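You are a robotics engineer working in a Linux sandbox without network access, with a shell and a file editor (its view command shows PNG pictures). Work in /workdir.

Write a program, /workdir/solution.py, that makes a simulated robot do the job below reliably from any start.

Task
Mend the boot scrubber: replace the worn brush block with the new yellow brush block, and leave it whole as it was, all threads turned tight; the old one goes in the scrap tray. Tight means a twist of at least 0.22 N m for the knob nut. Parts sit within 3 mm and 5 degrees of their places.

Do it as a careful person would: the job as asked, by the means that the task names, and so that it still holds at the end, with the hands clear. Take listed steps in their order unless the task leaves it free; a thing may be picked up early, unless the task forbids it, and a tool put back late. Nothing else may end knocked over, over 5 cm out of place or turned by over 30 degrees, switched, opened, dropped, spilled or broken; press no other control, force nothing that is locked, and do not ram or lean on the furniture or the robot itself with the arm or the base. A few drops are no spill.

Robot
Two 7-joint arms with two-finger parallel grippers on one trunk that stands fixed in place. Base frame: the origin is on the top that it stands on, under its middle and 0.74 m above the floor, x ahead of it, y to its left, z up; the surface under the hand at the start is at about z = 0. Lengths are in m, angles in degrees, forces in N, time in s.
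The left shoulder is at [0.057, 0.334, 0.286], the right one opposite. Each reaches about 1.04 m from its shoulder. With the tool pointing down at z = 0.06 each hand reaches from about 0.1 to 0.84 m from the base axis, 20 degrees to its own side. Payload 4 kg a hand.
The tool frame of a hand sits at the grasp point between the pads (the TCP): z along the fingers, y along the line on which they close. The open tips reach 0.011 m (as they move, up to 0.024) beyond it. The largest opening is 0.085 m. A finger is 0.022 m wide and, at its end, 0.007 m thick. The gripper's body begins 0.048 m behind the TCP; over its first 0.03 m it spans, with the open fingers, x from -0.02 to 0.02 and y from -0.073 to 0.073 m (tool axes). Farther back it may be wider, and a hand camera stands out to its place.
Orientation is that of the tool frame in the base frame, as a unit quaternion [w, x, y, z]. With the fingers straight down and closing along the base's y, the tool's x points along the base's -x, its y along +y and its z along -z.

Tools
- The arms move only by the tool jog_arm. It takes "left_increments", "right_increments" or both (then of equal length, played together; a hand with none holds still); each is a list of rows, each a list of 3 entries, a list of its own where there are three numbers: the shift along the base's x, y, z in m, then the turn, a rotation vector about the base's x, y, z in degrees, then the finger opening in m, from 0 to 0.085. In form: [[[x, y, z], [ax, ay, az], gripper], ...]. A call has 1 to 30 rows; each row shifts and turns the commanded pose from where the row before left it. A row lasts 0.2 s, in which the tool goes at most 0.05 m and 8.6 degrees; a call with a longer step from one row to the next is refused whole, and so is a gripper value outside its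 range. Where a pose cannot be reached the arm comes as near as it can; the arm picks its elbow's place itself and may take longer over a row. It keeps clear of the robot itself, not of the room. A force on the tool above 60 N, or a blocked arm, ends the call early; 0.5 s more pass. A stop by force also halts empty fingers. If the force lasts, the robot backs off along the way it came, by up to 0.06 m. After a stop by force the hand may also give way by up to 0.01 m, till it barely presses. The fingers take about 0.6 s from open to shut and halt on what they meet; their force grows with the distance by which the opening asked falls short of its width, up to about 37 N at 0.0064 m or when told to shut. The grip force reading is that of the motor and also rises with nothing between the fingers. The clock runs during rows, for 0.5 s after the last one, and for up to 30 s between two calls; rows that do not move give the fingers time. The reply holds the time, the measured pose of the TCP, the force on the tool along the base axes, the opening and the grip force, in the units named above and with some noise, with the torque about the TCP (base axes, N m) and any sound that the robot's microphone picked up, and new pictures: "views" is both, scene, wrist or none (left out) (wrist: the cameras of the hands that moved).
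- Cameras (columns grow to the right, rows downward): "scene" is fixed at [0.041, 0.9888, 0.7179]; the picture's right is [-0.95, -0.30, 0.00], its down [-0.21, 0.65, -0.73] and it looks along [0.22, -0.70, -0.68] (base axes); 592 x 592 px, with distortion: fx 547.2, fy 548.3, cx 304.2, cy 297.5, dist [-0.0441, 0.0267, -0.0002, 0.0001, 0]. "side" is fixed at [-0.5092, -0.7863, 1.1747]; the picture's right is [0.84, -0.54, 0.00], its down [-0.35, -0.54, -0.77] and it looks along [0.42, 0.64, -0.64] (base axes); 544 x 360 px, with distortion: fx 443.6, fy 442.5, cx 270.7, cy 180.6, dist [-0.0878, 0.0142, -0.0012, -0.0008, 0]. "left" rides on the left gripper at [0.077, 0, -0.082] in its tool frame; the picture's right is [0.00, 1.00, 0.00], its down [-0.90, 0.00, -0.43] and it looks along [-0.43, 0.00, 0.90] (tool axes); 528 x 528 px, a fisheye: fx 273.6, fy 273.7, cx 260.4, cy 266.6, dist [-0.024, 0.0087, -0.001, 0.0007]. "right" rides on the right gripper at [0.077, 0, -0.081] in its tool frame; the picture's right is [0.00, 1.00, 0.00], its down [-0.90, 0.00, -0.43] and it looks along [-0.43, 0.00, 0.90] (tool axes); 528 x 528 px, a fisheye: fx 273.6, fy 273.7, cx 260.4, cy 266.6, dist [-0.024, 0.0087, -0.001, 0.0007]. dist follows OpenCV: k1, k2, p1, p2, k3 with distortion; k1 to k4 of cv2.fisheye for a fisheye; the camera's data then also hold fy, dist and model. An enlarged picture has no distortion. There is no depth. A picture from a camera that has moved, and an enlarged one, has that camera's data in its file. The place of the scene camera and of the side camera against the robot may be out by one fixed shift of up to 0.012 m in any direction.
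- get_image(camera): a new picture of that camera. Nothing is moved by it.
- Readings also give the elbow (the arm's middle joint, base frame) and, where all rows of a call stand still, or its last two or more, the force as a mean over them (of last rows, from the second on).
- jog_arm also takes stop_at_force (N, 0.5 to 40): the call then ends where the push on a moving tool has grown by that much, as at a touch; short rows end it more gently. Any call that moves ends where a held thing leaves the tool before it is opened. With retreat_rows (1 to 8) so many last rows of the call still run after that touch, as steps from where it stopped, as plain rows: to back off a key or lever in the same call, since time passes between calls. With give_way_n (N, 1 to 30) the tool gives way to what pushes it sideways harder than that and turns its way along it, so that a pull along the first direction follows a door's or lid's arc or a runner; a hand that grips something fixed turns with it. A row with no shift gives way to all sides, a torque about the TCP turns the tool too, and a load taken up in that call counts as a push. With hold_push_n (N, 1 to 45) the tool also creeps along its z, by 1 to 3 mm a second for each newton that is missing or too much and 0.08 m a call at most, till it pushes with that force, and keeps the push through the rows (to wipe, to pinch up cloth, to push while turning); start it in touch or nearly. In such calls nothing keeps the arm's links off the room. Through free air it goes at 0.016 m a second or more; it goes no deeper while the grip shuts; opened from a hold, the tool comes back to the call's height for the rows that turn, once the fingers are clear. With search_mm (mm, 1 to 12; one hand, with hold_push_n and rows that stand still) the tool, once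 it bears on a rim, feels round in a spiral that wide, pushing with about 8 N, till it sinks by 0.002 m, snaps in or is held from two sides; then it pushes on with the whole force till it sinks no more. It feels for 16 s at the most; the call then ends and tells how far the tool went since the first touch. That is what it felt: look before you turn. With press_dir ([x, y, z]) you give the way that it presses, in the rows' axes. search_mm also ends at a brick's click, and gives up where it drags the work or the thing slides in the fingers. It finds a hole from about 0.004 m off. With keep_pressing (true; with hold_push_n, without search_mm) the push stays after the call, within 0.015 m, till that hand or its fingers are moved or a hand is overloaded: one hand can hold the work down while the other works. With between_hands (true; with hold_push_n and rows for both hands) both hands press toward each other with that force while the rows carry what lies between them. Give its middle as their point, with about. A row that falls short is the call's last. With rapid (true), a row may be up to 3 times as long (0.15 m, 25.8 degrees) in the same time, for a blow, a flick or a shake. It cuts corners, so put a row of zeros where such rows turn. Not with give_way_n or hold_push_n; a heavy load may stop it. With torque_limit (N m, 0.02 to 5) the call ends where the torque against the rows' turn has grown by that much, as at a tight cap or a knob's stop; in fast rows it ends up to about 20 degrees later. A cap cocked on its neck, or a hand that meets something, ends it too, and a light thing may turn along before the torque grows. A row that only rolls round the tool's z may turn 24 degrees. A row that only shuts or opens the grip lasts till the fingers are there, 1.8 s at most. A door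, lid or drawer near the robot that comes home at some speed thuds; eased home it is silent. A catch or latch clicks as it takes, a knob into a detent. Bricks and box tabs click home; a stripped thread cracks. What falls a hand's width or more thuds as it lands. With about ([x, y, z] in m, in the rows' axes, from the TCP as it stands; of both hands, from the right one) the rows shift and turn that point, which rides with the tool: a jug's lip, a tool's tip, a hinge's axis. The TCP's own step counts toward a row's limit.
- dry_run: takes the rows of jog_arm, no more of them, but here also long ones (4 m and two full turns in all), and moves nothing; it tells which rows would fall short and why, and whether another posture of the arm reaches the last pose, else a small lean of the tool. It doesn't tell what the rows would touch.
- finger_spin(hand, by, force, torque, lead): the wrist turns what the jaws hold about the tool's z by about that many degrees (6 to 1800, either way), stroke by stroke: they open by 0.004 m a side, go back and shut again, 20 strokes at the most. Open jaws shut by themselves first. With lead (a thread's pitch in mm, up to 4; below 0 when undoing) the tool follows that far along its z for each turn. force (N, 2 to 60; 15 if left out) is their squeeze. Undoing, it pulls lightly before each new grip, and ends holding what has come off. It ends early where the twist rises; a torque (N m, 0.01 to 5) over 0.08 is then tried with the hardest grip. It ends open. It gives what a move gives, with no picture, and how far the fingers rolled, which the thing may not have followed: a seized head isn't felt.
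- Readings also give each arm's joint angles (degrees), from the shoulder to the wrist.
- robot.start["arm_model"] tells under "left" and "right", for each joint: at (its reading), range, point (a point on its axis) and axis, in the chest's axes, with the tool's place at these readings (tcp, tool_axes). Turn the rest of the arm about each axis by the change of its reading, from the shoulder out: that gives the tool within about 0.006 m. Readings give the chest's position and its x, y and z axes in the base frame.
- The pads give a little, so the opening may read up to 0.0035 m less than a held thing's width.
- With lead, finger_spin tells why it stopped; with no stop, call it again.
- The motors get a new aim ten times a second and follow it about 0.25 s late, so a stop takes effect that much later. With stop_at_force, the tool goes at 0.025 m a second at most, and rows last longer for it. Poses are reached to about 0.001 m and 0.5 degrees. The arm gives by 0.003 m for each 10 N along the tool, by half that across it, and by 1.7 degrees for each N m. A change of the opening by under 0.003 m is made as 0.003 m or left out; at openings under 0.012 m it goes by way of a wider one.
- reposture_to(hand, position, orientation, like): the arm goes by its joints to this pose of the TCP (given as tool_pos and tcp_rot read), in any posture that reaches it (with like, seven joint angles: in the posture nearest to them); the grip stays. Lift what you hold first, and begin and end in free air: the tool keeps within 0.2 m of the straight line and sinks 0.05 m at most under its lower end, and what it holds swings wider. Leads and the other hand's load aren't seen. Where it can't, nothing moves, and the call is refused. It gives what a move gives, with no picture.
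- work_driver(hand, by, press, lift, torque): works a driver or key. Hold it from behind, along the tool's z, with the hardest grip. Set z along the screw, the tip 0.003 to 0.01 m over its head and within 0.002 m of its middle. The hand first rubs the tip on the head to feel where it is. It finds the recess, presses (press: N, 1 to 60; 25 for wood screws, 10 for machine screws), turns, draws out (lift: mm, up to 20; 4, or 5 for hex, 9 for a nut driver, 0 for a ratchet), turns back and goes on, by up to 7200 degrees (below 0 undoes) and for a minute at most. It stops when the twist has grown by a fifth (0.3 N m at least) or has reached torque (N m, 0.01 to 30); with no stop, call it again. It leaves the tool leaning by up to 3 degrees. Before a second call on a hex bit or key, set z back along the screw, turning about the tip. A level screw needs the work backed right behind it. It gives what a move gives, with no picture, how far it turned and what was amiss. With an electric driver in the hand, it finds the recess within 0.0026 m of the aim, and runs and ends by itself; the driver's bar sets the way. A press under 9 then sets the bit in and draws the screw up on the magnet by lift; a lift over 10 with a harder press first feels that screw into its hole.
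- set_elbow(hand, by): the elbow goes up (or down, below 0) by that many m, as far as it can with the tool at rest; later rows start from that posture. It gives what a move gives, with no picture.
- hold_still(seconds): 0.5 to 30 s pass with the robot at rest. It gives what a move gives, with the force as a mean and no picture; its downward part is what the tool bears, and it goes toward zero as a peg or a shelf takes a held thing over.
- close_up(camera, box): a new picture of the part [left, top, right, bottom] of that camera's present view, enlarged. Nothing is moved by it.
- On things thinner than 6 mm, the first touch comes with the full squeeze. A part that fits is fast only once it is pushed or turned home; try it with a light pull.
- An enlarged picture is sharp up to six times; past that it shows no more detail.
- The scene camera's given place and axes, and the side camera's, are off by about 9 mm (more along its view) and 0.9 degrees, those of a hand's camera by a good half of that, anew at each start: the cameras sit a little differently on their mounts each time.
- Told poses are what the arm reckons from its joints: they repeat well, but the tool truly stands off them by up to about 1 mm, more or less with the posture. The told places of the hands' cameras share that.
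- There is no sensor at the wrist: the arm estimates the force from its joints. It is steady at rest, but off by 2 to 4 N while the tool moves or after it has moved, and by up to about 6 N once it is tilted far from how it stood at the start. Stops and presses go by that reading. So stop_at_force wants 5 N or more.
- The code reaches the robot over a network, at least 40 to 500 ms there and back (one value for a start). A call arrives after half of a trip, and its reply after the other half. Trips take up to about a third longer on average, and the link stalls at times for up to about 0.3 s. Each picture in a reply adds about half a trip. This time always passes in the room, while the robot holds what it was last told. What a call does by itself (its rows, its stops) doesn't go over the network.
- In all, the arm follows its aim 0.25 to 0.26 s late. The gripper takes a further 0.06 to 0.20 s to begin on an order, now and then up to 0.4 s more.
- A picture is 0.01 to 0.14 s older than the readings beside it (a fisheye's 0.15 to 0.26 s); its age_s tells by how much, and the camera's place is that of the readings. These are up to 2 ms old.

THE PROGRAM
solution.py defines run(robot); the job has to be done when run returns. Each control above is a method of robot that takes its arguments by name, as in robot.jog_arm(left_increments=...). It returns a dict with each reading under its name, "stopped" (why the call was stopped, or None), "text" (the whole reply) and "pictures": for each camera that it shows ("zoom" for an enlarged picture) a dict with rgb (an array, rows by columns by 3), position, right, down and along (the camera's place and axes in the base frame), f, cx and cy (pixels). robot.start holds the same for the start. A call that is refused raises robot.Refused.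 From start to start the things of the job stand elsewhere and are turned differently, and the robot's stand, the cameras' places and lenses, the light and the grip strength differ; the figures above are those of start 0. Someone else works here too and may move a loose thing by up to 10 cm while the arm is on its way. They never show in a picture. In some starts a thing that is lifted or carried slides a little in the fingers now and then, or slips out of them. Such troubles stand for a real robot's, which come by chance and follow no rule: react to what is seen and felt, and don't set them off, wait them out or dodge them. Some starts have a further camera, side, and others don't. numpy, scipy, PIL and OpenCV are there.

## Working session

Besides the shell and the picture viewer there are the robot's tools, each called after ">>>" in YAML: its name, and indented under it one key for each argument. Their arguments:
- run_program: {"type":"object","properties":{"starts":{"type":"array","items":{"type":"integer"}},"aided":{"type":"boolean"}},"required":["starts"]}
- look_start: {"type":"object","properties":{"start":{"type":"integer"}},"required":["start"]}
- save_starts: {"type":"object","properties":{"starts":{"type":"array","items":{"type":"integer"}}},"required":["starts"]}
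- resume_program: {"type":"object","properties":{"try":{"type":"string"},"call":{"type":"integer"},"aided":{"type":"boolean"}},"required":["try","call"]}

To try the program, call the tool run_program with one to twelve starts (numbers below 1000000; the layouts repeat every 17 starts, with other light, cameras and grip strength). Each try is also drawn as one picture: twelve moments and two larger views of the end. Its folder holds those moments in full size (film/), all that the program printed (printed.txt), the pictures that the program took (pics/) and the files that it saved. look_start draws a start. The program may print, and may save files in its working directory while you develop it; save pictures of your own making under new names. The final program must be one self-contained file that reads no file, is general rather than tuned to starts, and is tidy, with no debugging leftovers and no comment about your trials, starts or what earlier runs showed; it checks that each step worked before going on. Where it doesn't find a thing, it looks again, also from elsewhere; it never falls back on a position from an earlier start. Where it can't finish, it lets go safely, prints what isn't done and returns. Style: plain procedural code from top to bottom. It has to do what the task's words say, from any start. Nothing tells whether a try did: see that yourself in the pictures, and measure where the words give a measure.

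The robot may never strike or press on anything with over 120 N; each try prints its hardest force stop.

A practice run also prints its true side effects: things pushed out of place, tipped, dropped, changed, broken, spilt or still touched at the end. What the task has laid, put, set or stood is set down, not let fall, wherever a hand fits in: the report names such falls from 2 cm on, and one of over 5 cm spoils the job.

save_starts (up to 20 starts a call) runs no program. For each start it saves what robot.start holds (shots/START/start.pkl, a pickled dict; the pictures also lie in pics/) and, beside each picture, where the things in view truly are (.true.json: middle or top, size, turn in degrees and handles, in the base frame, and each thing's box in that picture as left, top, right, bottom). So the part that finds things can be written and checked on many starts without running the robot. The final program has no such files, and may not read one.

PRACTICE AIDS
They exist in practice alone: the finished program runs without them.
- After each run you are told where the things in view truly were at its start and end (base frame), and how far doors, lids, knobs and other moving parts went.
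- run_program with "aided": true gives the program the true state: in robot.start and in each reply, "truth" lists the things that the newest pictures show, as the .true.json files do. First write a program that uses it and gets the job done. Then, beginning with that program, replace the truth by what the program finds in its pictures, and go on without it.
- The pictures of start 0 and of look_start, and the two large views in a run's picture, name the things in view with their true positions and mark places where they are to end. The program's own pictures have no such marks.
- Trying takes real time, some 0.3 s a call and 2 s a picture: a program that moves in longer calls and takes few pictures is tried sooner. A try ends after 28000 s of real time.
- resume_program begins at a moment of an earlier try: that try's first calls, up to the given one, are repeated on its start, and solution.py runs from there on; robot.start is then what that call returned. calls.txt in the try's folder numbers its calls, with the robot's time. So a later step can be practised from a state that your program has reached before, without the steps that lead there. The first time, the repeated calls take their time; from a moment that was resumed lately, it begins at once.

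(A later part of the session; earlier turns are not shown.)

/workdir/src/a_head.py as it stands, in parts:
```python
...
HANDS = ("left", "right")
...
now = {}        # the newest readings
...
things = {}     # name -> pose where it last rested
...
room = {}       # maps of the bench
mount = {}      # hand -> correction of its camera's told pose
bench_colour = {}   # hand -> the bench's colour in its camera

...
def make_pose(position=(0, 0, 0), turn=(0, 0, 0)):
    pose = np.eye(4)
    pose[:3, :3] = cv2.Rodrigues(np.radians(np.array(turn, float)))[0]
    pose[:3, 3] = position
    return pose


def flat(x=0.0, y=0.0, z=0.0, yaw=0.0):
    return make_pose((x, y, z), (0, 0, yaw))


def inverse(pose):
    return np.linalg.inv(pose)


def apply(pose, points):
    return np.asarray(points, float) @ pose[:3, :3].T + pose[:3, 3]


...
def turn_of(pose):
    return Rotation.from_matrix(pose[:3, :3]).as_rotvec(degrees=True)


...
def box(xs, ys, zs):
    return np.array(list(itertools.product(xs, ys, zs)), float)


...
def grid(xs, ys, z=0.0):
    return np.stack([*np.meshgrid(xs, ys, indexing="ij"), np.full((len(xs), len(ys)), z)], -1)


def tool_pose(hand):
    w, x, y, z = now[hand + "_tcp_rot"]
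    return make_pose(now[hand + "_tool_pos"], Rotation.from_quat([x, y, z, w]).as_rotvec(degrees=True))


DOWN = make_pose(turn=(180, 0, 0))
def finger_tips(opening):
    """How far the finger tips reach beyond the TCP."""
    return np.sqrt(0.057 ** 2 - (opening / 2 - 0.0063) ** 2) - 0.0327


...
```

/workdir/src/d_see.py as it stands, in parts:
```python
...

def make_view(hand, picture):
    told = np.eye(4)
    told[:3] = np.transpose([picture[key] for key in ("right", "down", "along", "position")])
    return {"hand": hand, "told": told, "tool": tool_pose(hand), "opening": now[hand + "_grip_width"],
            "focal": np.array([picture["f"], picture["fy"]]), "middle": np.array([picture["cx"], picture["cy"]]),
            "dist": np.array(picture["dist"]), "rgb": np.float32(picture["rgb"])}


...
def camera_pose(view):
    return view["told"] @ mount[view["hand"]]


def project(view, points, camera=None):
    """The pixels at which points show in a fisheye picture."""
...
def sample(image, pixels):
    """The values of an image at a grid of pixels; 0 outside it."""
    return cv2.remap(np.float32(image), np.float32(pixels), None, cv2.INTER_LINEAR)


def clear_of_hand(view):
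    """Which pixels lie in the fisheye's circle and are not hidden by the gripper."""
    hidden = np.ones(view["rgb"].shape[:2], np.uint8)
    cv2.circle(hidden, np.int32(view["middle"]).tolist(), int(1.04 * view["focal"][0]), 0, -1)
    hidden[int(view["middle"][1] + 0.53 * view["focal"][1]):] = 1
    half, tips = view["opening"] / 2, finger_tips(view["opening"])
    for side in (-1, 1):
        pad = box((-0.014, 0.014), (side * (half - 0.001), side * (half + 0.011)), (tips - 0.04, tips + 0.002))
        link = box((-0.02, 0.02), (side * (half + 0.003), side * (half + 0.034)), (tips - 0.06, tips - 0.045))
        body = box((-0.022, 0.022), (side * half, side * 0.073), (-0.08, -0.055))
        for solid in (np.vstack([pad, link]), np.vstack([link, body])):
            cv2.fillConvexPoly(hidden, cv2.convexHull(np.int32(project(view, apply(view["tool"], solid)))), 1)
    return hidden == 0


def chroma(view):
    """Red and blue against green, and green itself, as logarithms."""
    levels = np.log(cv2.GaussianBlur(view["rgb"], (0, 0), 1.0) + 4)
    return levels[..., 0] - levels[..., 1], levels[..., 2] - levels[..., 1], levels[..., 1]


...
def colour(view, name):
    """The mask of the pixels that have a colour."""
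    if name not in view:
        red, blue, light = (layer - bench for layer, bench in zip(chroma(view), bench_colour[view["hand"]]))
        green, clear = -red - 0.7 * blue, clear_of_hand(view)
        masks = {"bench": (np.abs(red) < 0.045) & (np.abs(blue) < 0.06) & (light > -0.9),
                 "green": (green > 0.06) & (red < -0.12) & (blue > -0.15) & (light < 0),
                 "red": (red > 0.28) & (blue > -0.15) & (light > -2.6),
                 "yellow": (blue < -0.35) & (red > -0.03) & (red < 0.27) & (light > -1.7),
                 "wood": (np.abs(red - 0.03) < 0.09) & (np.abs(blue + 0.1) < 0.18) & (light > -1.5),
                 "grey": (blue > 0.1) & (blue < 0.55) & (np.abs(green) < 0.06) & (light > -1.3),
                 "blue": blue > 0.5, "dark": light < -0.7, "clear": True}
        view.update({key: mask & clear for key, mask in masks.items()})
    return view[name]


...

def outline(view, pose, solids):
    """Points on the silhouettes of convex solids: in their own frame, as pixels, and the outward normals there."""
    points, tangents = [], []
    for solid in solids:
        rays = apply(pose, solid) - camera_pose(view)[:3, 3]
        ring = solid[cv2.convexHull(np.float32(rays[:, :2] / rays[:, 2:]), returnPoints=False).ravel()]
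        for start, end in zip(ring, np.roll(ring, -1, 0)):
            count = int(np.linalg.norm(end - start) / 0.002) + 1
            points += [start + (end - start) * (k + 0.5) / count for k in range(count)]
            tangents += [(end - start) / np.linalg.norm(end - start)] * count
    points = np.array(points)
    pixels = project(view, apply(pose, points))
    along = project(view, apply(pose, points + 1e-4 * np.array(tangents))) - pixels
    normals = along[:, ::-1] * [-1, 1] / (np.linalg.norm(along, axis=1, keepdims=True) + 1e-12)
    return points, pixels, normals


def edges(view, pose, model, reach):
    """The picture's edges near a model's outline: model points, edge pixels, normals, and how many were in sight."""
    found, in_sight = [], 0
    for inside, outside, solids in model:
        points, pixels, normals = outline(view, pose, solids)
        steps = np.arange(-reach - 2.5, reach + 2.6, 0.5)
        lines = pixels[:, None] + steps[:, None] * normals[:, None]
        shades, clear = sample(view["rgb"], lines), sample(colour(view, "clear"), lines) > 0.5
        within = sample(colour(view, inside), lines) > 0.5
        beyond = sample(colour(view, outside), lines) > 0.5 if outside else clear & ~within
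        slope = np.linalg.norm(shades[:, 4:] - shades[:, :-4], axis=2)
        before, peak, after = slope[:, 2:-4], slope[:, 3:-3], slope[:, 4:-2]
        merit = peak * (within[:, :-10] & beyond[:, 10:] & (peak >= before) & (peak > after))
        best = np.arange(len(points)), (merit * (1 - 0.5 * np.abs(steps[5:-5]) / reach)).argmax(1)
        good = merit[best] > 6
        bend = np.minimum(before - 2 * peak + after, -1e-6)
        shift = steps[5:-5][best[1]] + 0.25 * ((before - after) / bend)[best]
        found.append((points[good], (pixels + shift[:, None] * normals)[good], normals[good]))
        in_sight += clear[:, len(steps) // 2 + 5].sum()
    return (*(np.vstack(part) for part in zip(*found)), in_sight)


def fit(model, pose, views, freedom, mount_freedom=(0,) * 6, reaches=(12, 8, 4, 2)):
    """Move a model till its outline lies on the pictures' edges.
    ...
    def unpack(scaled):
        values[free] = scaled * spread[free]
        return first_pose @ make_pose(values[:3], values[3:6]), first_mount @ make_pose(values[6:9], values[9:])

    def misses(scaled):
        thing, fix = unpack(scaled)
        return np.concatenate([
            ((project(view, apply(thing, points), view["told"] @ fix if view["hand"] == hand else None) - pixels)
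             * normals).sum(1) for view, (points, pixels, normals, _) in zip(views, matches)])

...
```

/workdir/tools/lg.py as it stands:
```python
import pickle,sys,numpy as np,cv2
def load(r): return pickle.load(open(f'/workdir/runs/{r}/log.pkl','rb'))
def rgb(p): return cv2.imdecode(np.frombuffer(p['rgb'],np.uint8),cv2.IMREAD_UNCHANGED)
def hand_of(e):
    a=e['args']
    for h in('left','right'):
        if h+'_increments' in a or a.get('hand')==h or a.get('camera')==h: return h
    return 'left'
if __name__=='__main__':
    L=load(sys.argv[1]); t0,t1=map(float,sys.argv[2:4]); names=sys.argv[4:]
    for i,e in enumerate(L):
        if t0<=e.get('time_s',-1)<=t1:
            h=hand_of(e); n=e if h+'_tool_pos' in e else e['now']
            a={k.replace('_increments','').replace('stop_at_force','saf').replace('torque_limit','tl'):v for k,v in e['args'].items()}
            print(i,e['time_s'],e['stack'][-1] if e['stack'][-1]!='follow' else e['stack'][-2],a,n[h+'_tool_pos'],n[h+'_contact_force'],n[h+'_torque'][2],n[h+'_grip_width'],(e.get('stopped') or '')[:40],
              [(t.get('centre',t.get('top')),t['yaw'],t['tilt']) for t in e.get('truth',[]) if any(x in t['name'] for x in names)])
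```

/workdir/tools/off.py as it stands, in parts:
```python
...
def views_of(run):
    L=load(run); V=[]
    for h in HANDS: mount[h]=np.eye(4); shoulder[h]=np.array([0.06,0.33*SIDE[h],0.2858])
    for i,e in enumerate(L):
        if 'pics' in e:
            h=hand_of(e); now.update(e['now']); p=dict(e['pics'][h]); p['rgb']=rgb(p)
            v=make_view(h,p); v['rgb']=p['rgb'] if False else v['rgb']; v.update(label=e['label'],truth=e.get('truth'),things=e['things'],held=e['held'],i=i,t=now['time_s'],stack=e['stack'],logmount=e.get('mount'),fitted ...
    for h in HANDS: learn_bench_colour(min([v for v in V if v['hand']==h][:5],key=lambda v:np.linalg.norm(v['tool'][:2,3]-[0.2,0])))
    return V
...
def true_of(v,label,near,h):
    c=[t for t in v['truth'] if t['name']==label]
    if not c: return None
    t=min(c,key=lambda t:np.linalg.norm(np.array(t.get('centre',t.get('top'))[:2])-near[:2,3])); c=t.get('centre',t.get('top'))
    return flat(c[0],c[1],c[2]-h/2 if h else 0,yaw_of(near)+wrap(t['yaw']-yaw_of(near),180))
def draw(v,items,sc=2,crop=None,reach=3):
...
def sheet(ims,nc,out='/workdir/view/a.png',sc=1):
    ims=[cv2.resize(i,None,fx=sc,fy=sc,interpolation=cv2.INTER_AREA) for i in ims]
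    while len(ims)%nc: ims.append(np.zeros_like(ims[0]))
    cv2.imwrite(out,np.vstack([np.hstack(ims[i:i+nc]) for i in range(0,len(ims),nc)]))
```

View /workdir/view/a.png

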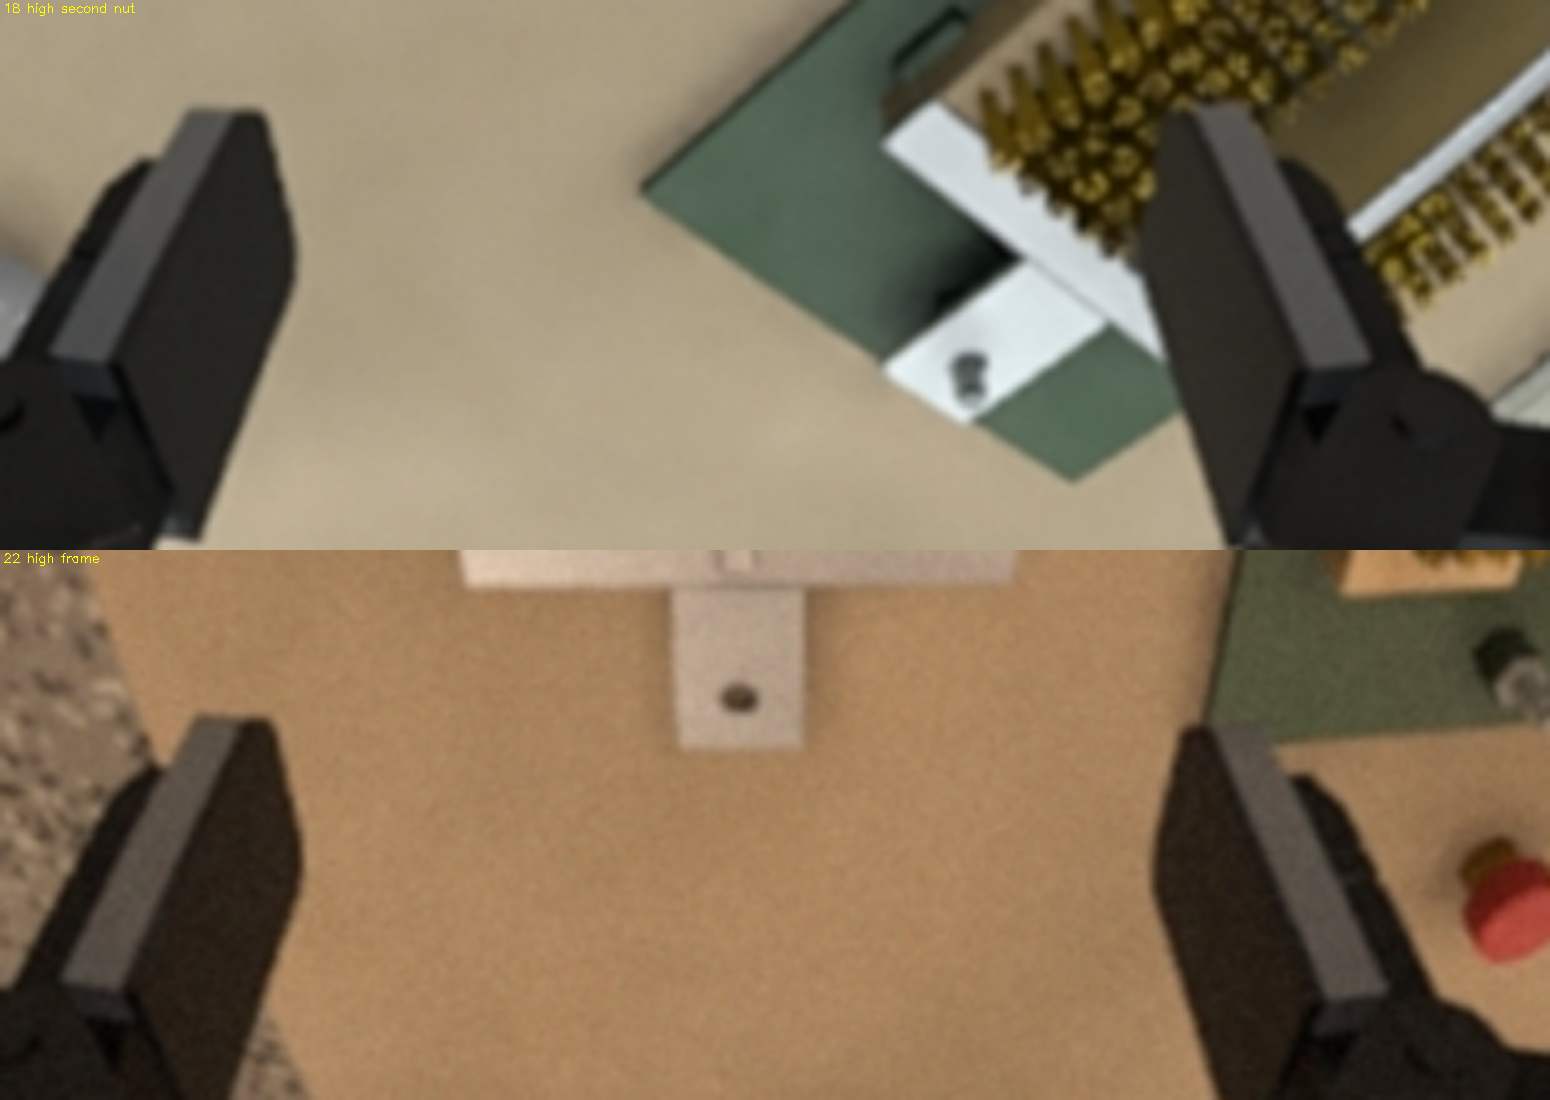

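```bash
cd /workdir && python3 - <<'EOF'
p='/workdir/src/d_see.py'; s=open(p).read()
s=s.replace('''def make_view(hand, picture):
    told = np.eye(4)
    told[:3] = np.transpose([picture[key] for key in ("right", "down", "along", "position")])
    return {"hand": hand, "told": told, "tool": tool_pose(hand), "opening": now[hand + "_grip_width"],
            "focal": np.array([picture["f"], picture["fy"]]), "middle": np.array([picture["cx"], picture["cy"]]),
            "dist": np.array(picture["dist"]), "rgb": np.float32(picture["rgb"])}
''','''def told_camera(picture):
    return np.vstack([np.transpose([picture[key] for key in ("right", "down", "along", "position")]), [0, 0, 0, 1]])


def make_view(hand, picture):
    return {"hand": hand, "tool": told_camera(picture) @ inverse(told_mount[hand]), "rgb": np.float32(picture["rgb"]),
            "focal": np.array([picture["f"], picture["fy"]]), "middle": np.array([picture["cx"], picture["cy"]]),
            "dist": np.array(picture["dist"]), "blind": finger_solids(now[hand + "_grip_width"])}
''')
s=s.replace('''return view["told"] @ mount[view["hand"]]''','''return view["tool"] @ mount[view["hand"]]''')
a=s.index('def clear_of_hand'); b=s.index('def chroma')
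s=s[:a]+'''def finger_solids(opening):
    """Solids in the tool's frame that cover the fingers and their links."""
    half, tips, solids = opening / 2, finger_tips(opening), []
    for side in (-1, 1):
        pad = box((-0.013, 0.013), (side * (half - 0.001), side * (half + 0.010)), (tips - 0.04, tips + 0.001))
        link = box((-0.02, 0.02), (side * (half + 0.003), side * (half + 0.034)), (tips - 0.06, tips - 0.045))
        root = box((-0.022, 0.022), (side * half, side * 0.073), (-0.08, -0.055))
        solids += [np.vstack([pad, link]), np.vstack([link, root])]
    return solids


def clear_of_hand(view):
    """Which pixels lie in the fisheye's circle and are not hidden by the gripper."""
    hidden = np.ones(view["rgb"].shape[:2], np.uint8)
    cv2.circle(hidden, np.int32(view["middle"]).tolist(), int(1.04 * view["focal"][0]), 0, -1)
    hidden[int(view["middle"][1] + 0.53 * view["focal"][1]):] = 1
    for solid in view["blind"]:
        cv2.fillConvexPoly(hidden, cv2.convexHull(np.int32(project(view, apply(view["tool"], solid)))), 1)
    return hidden == 0


'''+s[b:]
s=s.replace('first_mount @ make_pose(values[6:9], values[9:])','make_pose(values[6:9], values[9:]) @ first_mount').replace('view["told"] @ fix','view["tool"] @ fix')
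s=s.replace('"dark": light < -0.7','"dark": light < -0.35')
open(p,'w').write(s)
p='/workdir/src/a_head.py'; s=open(p).read()
s=s.replace('''mount = {}      # hand -> correction of its camera's told pose
''','''told_mount = {}     # hand -> pose of its camera in the tool's frame, as the robot tells it
mount = {}      # hand -> the same, as measured
''')
open(p,'w').write(s)
p='/workdir/tools/off.py'; s=open(p).read()
s=s.replace("for h in HANDS: mount[h]=np.eye(4); shoulder","told_mount.clear()\n    for h in HANDS: shoulder")
s=s.replace("            v=make_view(h,p);","            if h not in told_mount: told_mount[h]=mount[h]=e.get('told_mount',{}).get(h,inverse(tool_pose(h))@told_camera(p))\n            v=make_view(h,p);")
open(p,'w').write(s)
EOF
cat > /tmp/t.py <<'EOF'
exec(open('/workdir/tools/off.py').read())
BA={(18,'left'):[3.18,1.87,-9.03,0,-.19,.42],(22,'left'):[.79,-3.33,-7.59,-.29,.4,-.34],(22,'right'):[1.28,-4.85,2.35,-.09,-.34,-.06],(24,'left'):[1.07,5.35,-9.69,-.22,.18,-.07],(25,'left'):[3.07,-1.06,-1.05,.23,.33,.9],(25,'right'):[-.8,-.17,1.56,.1,.26,.12],(30,'left'):[-.9,-.19,-5.01,-.31,-.24,.42],(30,'right'):[3.24,3.93,1.74,.14,-.24,-.07]}
def pads(w): t=finger_tips(w); return [('dark','bench',[box((-.011,.011),(s*w/2,s*(w/2+.0075)),(t-.0375,t)) for s in(-1,1)])]
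ims=[]
for s in (18,22,24,25,30):
    V=views_of(f'007_start{s}')
    for h in HANDS:
        if (s,h) not in BA: continue
        b=BA[s,h]; ba=told_mount[h]@make_pose(np.array(b[:3])/1000,b[3:])
        for w in (.085,.046):
          E=[]
          for v in [v for v in V if v['hand']==h and abs(v['blind'][2][0,1]+.001-w/2)<.001][:10]:
            w_=2*(v['blind'][2][0,1]+.001); u=dict(v,blind=[]); mount[h]=ba
            p,q=fit(pads(w_),u['tool'],[u],(0,)*6,(.005,.005,.005,0,0,0),reaches=(10,6,4,2))
            if q>.3: E.append([*((mount[h]@inverse(ba))[:3,3]*1000),q])
            if q>.4 and s in(18,22) and h=='left' and len(E)==1 and w>.08: ims.append(draw(u,[(pads(w_),u['tool'])],5)[1450:2050,550:2100])
          if E: print(s,h,w,len(E),np.mean(E,0),np.std(E,0))
sheet(ims,1)
EOF
python3 /tmp/t.py
```

```text
18 left 0.085 5 [-0.19  1.4   1.61  0.34] [0.61 0.23 0.64 0.02]
18 left 0.046 3 [0.52 1.5  2.03 0.38] [0.77 0.23 0.89 0.04]
22 left 0.085 9 [0.86 0.6  1.98 0.37] [0.94 0.19 0.46 0.05]
22 left 0.046 3 [-0.14  0.68  1.51  0.39] [0.27 0.01 0.15 0.06]
22 right 0.085 2 [ 0.92 -0.19  3.04  0.37] [1.13 0.03 0.02 0.01]
22 right 0.046 1 [-0.05 -0.19  2.44  0.44] [0. 0. 0. 0.]
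24 left 0.085 3 [-1.5   0.32  2.53  0.37] [0.95 0.4  1.02 0.04]
24 left 0.046 4 [ 0.35 -0.01  2.43  0.42] [0.66 0.24 0.67 0.07]
25 left 0.085 2 [-2.77 -0.09  1.34  0.37] [1.79 0.14 0.12 0.03]
25 left 0.046 3 [-0.28 -0.11  1.28  0.35] [0.76 0.15 0.54 0.06]
25 right 0.085 1 [-0.61 -0.71  2.24  0.39] [0. 0. 0. 0.]
25 right 0.046 3 [-0.32 -0.64  1.56  0.37] [0.13 0.06 0.05 0.07]
30 left 0.085 6 [ 0.24 -0.54  2.05  0.37] [0.27 0.09 0.06 0.06]
30 left 0.046 3 [ 0.82 -0.54  1.81  0.35] [1.12 0.01 0.22 0.04]
30 right 0.085 5 [-0.32 -0.6   1.49  0.4 ] [0.14 0.02 0.27 0.03]
30 right 0.046 5 [-0.62 -0.63  1.39  0.38] [0.14 0.03 0.16 0.05]
```

View /workdir/view/a.png

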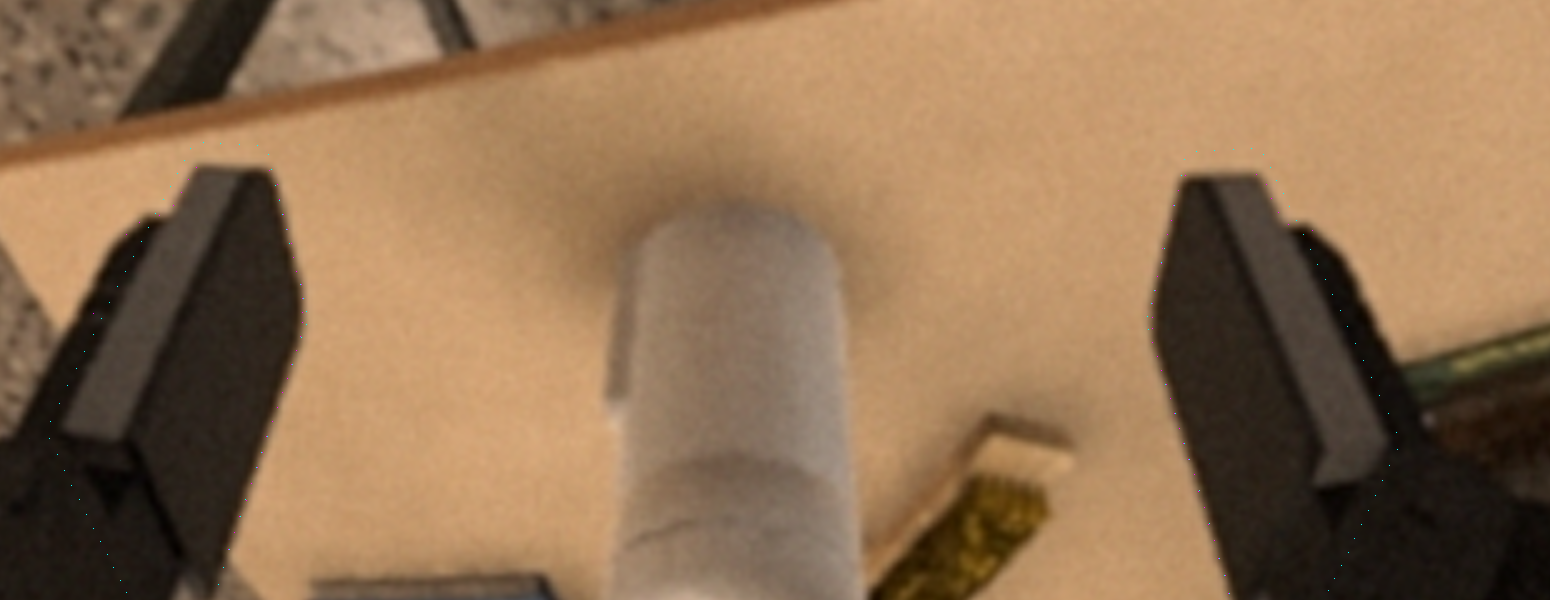

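```bash
cd /workdir && python3 - <<'EOF'
p='/workdir/src/d_see.py'; s=open(p).read()
a=s.index('def outline'); b=s.index('def edges')
s=s[:a]+'''def outline(view, pose, solids):
    """Points on the silhouettes of convex solids: in their own frame, as pixels, and the outward normals there."""
    points, tangents = [], []
    for solid in solids:
        rays = apply(pose, solid) - camera_pose(view)[:3, 3]
        ring = solid[cv2.convexHull(np.float32(rays[:, :2] / rays[:, 2:]), returnPoints=False).ravel()]
        sides = np.roll(ring, -1, 0) - ring
        lengths = np.linalg.norm(sides, axis=1)
        marks = np.arange(0, lengths.sum(), 0.007 * np.linalg.norm(rays, axis=1).mean())
        on = np.searchsorted(np.cumsum(lengths), marks)
        tangents.append(sides[on] / lengths[on, None])
        points.append(ring[on] + tangents[-1] * (marks - (np.cumsum(lengths) - lengths)[on])[:, None])
    points = np.vstack(points)
    pixels = project(view, apply(pose, points))
    along = project(view, apply(pose, points + 1e-4 * np.vstack(tangents))) - pixels
    normals = along[:, ::-1] * [-1, 1] / (np.linalg.norm(along, axis=1, keepdims=True) + 1e-12)
    return points, pixels, normals


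'''+s[b:]
open(p,'w').write(s)
EOF
cat > /tmp/t.py <<'EOF'
exec(open('/workdir/tools/off.py').read())
BA={(18,'left'):[3.18,1.87,-9.03,0,-.19,.42],(22,'left'):[.79,-3.33,-7.59,-.29,.4,-.34],(22,'right'):[1.28,-4.85,2.35,-.09,-.34,-.06],(24,'left'):[1.07,5.35,-9.69,-.22,.18,-.07],(25,'left'):[3.07,-1.06,-1.05,.23,.33,.9],(25,'right'):[-.8,-.17,1.56,.1,.26,.12],(30,'left'):[-.9,-.19,-5.01,-.31,-.24,.42],(30,'right'):[3.24,3.93,1.74,.14,-.24,-.07]}
def pads(w): t=finger_tips(w); return [('dark','bench',[np.vstack([box((-.011,.011),(s*w/2,s*(w/2+.006)),(t,)),box((-.011,0),(s*w/2,),(t-.0375,))]) for s in(-1,1)])]
ims=[]
for s in (18,22,24,25,30):
    V=views_of(f'007_start{s}')
    for h in HANDS:
        if (s,h) not in BA: continue
        b=BA[s,h]; ba=told_mount[h]@make_pose(np.array(b[:3])/1000,b[3:])
        for w in (.085,.046):
          E=[]
          for v in [v for v in V if v['hand']==h and abs(v['blind'][2][0,1]+.001-w/2)<.001][:10]:
            w_=2*(v['blind'][2][0,1]+.001); u=dict(v,blind=[]); mount[h]=ba
            p,q=fit(pads(w_),u['tool'],[u],(0,)*6,(.005,.005,.005,0,0,0),reaches=(10,6,4,2))
            if q>.35: E.append([*((mount[h]@inverse(ba))[:3,3]*1000),q])
            if q>.35 and s in(18,22) and h=='left' and len(E)==1 and w>.08: ims.append(draw(u,[(pads(w_),u['tool'])],5)[1450:1950,550:2100])
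          if E: print(s,h,w,len(E),np.mean(E,0),np.std(E,0))
sheet(ims,1)
EOF
python3 /tmp/t.py
```

```text
18 left 0.085 3 [-0.49  1.51  1.42  0.39] [0.06 0.02 0.11 0.02]
18 left 0.046 3 [0.52 1.49 3.43 0.4 ] [0.68 0.24 1.   0.04]
22 left 0.085 5 [0.15 0.67 1.75 0.44] [0.05 0.01 0.05 0.04]
22 left 0.046 2 [0.17 0.69 3.48 0.47] [0.07 0.   1.53 0.03]
22 right 0.085 2 [-0.3  -0.17  2.86  0.41] [0.08 0.04 0.12 0.01]
22 right 0.046 1 [ 0.28 -0.25  5.54  0.45] [0. 0. 0. 0.]
24 left 0.085 2 [-0.86  0.04  1.87  0.44] [0.03 0.01 0.06 0.06]
24 left 0.046 3 [0.06 0.07 2.52 0.43] [0.63 0.21 0.88 0.04]
25 left 0.085 1 [-1.    0.05  1.23  0.44] [0. 0. 0. 0.]
25 left 0.046 2 [ 0.1  -0.15  2.96  0.38] [0.62 0.17 0.91 0.03]
25 right 0.085 1 [-0.62 -0.72  2.27  0.39] [0. 0. 0. 0.]
25 right 0.046 2 [-0.02 -0.7   4.55  0.44] [0.01 0.05 0.06 0.05]
30 left 0.085 4 [ 0.09 -0.49  2.08  0.43] [0.06 0.02 0.15 0.04]
30 left 0.046 2 [ 0.87 -0.45  4.02  0.36] [0.66 0.13 0.82 0.  ]
30 right 0.085 5 [-0.33 -0.59  1.58  0.43] [0.15 0.02 0.2  0.04]
30 right 0.046 4 [-0.61 -0.63  1.73  0.41] [0.12 0.03 0.36 0.05]
```

View /workdir/view/a.png

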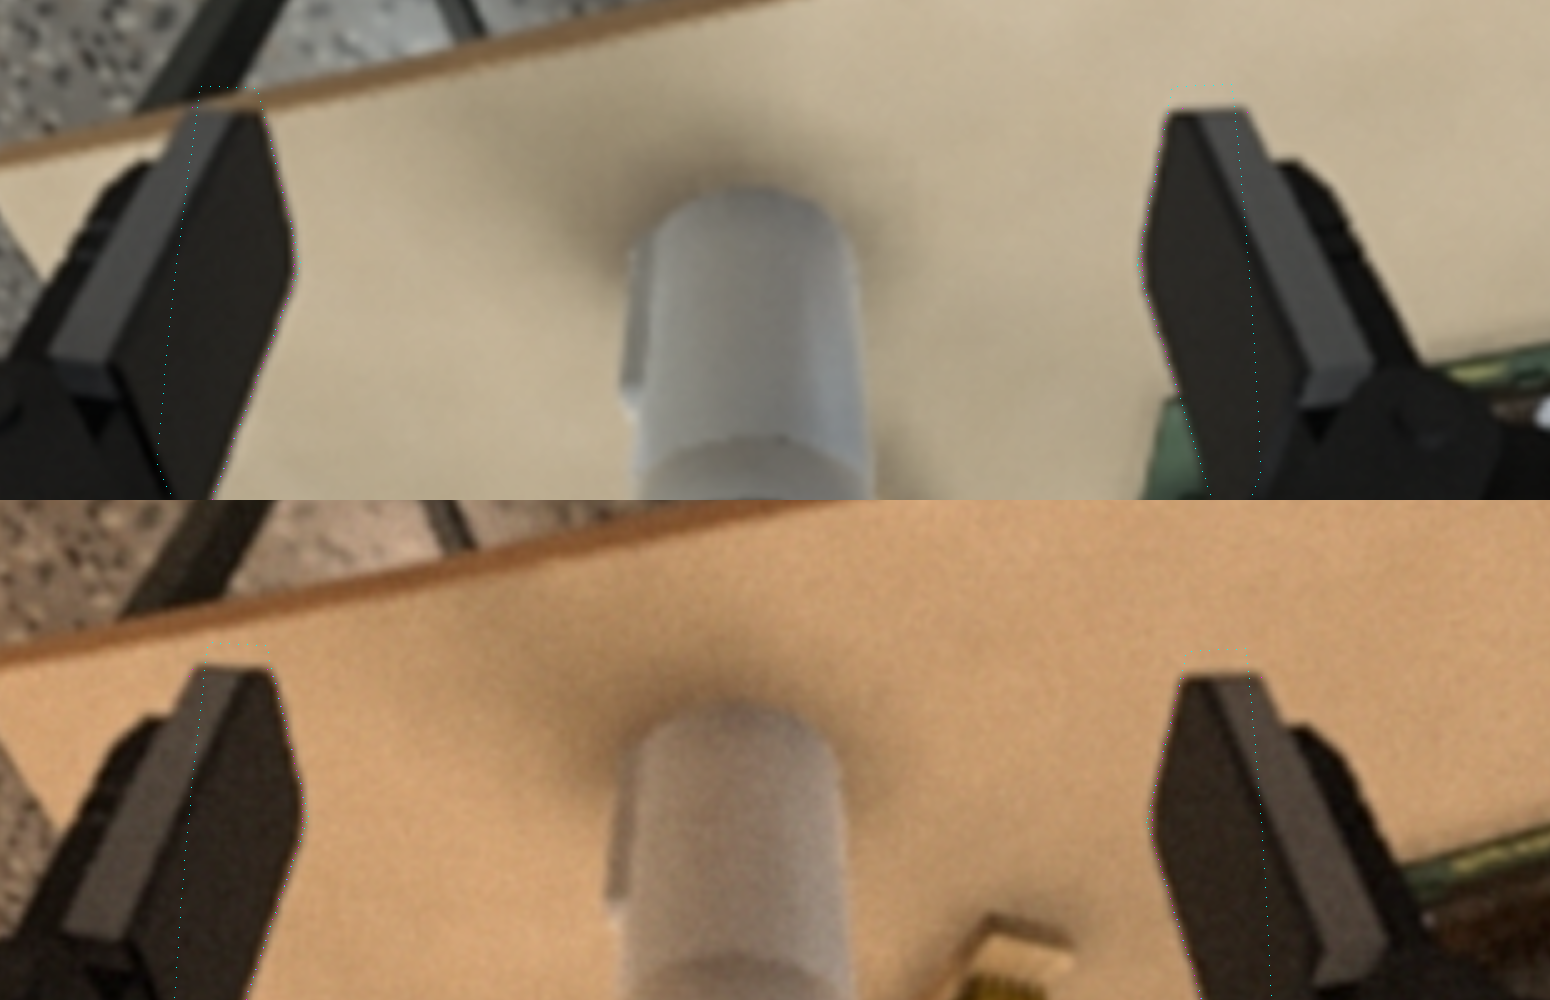

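```bash
cd /workdir && cat > /tmp/t.py <<'EOF'
exec(open('/workdir/tools/off.py').read())
BA={(18,'left'):[3.18,1.87,-9.03,0,-.19,.42],(22,'left'):[.79,-3.33,-7.59,-.29,.4,-.34],(22,'right'):[1.28,-4.85,2.35,-.09,-.34,-.06],(24,'left'):[1.07,5.35,-9.69,-.22,.18,-.07],(25,'left'):[3.07,-1.06,-1.05,.23,.33,.9],(25,'right'):[-.8,-.17,1.56,.1,.26,.12],(30,'left'):[-.9,-.19,-5.01,-.31,-.24,.42],(30,'right'):[3.24,3.93,1.74,.14,-.24,-.07]}
def pads(w,g): t=finger_tips(w)+g[2]; return [('dark','bench',[np.vstack([box((g[0],g[1]),(s*(w/2+g[3]),s*(w/2+.006)),(t,)),box((g[0]+g[4],0),(s*(w/2+g[3]),),(t-.0375,))]) for s in(-1,1)])]
U=[]
for s in (18,22,24,25,30):
    V=views_of(f'007_start{s}')
    for h in HANDS:
        if (s,h) not in BA: continue
        b=BA[s,h]; ba=told_mount[h]@make_pose(np.array(b[:3])/1000,b[3:]); mount[h]=ba
        us=[dict(v,blind=[]) for v in V if v['hand']==h and abs(v['blind'][2][0,1]+.001-.0425)<.001]
        g=[-.011,.009,0,0,0]
        us=sorted(us,key=lambda u:-len(edges(u,u['tool'],pads(.085,g),8)[0]))[:1]
        U+=[(u,ba,h,s) for u in us]
g=np.array([-.011,.009,0,0,0])
for it in range(3):
    Ms=[]
    for u,ba,h,s in U:
        mount[h]=ba; pts,px,n,_=edges(u,u['tool'],pads(.085,g),[8,5,4][it]); t=finger_tips(.085)+g[2]
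        inner=abs(abs(pts[:,1])-.0425-g[3])<1e-6
        kind=np.where(abs(pts[:,0]-g[1])<1e-6,0,np.where(inner&(abs(pts[:,2]-t)<1e-6),1,np.where(inner&(pts[:,2]>t-.037),2,-1)))
        k=kind>=0; Ms.append((pts[k],px[k],n[k],kind[k]))
    def res(x):
        out=[]
        for j,((u,ba,h,s),(pts,px,n,kind)) in enumerate(zip(U,Ms)):
            P=pts.copy(); P[kind==0,0]+=x[1]/1e3; P[kind==2,0]+=x[0]/1e3+x[4]/1e3*(t-P[kind==2,2])/.0375; P[:,2]+=x[2]/1e3; P[:,1]+=np.sign(P[:,1])*x[3]/1e3
            out.append(((project(u,P+x[5+3*j:8+3*j]/1e3,ba)-px)*n).sum(1))
        return np.concatenate(out+[x[5:]*.3])
    x=least_squares(res,np.zeros(5+3*len(U)),loss='soft_l1',f_scale=.3).x; g=g+x[:5]/1e3
    print(g*1e3,np.median(abs(res(x))))
print(x[5:].reshape(-1,3).T)
ims=[]
for j in (0,3): u,ba,h,s=U[j]; mount[h]=ba; ims.append(draw(u,[(pads(.085,g),u['tool']@flat(*x[5+3*j:8+3*j]/1e3))],5)[1450:1950,550:2100])
sheet(ims,1,sc=1)
EOF
python3 /tmp/t.py
```

```text
[-13.49   6.23   1.57   1.57  -0.47] 0.17108098315805267
[-15.32   4.86   3.28   2.34  -0.3 ] 0.1545815186347252
[-17.11   3.45   5.18   3.19  -0.29] 0.14952613899790285
[[-0.09 -0.84 -0.12  0.42  0.75  0.57 -0.63  0.37]
 [-1.86 -0.8   0.06 -0.15 -0.3   0.77  0.56  0.38]
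 [ 0.86 -0.08 -1.78  1.09  0.05 -0.79 -0.26  0.42]]
```

```bash
cd /workdir && sed -i 's/out+\[x\[5:\]\*.3\]/out+[x[5:]*.3,x[3:4]*1000]/' /tmp/t.py && python3 /tmp/t.py
```

```text
[-11.17   7.86  -1.98   0.    -0.46] 0.17053814018032137
[-11.31   7.93  -2.     0.    -0.21] 0.14964548124961297
[-11.32   7.94  -2.01   0.    -0.19] 0.15327837593616914
[[ 0.87  0.48  0.71  1.2   1.67  1.09  0.41  0.73]
 [-1.52 -0.67  0.19 -0.05 -0.07  0.72  0.48  0.61]
 [ 0.42 -0.24 -1.19  0.54  0.32 -0.45 -0.3   0.62]]
```

```bash
cd /workdir && cat >> src/d_see.py <<'EOF'
def calibrate(views):
    """Measure where a camera sits: its place from the open fingers, its tilt from the scrubber's plate."""
    bare = [dict(make_blank(view), blind=[]) for view in views]
    for view in bare:
        view["tool"] = DOWN
    for _ in range(2):
        fit(MODEL["fingers"], DOWN, bare, FIXED, (0.004, 0.004, 0.004, 0, 0, 0.5), (20, 12, 6, 3, 2))
        fit(MODEL["base"], things["base"], views, ON_BENCH, (0, 0, 0, 0.5, 0.5, 0))
    return fit(MODEL["fingers"], DOWN, bare, FIXED, (0.004, 0.004, 0.004, 0, 0, 0.5), (3, 2))[1]


def make_blank(view):
    return {key: view[key] for key in ("hand", "tool", "rgb", "focal", "middle", "dist")}


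FIXED, ON_BENCH = (0,) * 6, (0.01, 0.01, 0, 0, 0, 5)
MODEL = {
    "fingers": [("dark", None, [np.vstack([box((-0.0104, 0.0088), (side * 0.0425, side * 0.0485), (0.0093,)),
                                           box((-0.0106, 0), (side * 0.0425,), (-0.028,))]) for side in (-1, 1)])],
    "base": [("green", "bench", [box((-0.15, 0.15), (-0.085, 0.085), (0, 0.007))])],
}


EOF
cat >> tools/off.py <<'EOF'
def cal_views(run):
    V=views_of(run); things.clear(); things['base']=[v for v in V if 'base' in v['things']][0]['things']['base']
    q=[calibrate([v for v in V if v['hand']==h][:4]) for h in HANDS]
    return V,q
EOF
cat > /tmp/t.py <<'EOF'
exec(open('/workdir/tools/off.py').read())
BA={(18,'left'):[3.18,1.87,-9.03,0,-.19,.42],(22,'left'):[.79,-3.33,-7.59,-.29,.4,-.34],(22,'right'):[1.28,-4.85,2.35,-.09,-.34,-.06],(24,'left'):[1.07,5.35,-9.69,-.22,.18,-.07],(25,'left'):[3.07,-1.06,-1.05,.23,.33,.9],(25,'right'):[-.8,-.17,1.56,.1,.26,.12],(30,'left'):[-.9,-.19,-5.01,-.31,-.24,.42],(30,'right'):[3.24,3.93,1.74,.14,-.24,-.07]}
ims=[]
for s in (18,22,24,25,30):
    V,q=cal_views(f'007_start{s}')
    for h,qq in zip(HANDS,q):
        if (s,h) in BA:
            b=BA[s,h]; ba=told_mount[h]@make_pose(np.array(b[:3])/1000,b[3:]); d=mount[h]@inverse(ba)
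            print(s,h,round(qq,2),d[:3,3]*1000,turn_of(d))
    if s in (18,30):
        v=[v for v in V if v['label']=='high frame'][1]; t=true_of(v,'clamp frame',v['things']['frame'],.046)
        P=grid(np.arange(-.15,.15,.0002),np.arange(-.075,.075,.0002),.004).transpose(1,0,2)
        im=np.uint8(sample(v['rgb'],project(v,apply(t,P))))[...,::-1].copy(); im[25::50,::5]=(255,0,0); im[::5,::50]=(255,0,0); im[375,::2]=(0,0,255); im[::2,750]=(0,0,255); ims.append(im)
sheet(ims,1)
EOF
python3 /tmp/t.py
```

```text
18 left 0.49 [-0.09  1.5  -0.37] [0.03 0.01 0.01]
22 left 0.5 [0.51 0.65 0.16] [0.15 0.4  0.01]
22 right 0.51 [ 0.25 -0.31  1.02] [-0.38  0.   -0.22]
24 left 0.46 [-0.59  0.05  0.03] [-0.01  0.29  0.01]
25 left 0.49 [-0.71  0.05 -0.32] [0.42 0.06 0.04]
25 right 0.4 [-0.07 -0.63  0.29] [0.17 0.09 0.24]
30 left 0.52 [ 0.56 -0.65  0.18] [-0.05  0.27 -0.4 ]
30 right 0.42 [-0.04 -0.78 -0.31] [-0.17  0.11 -0.46]
```

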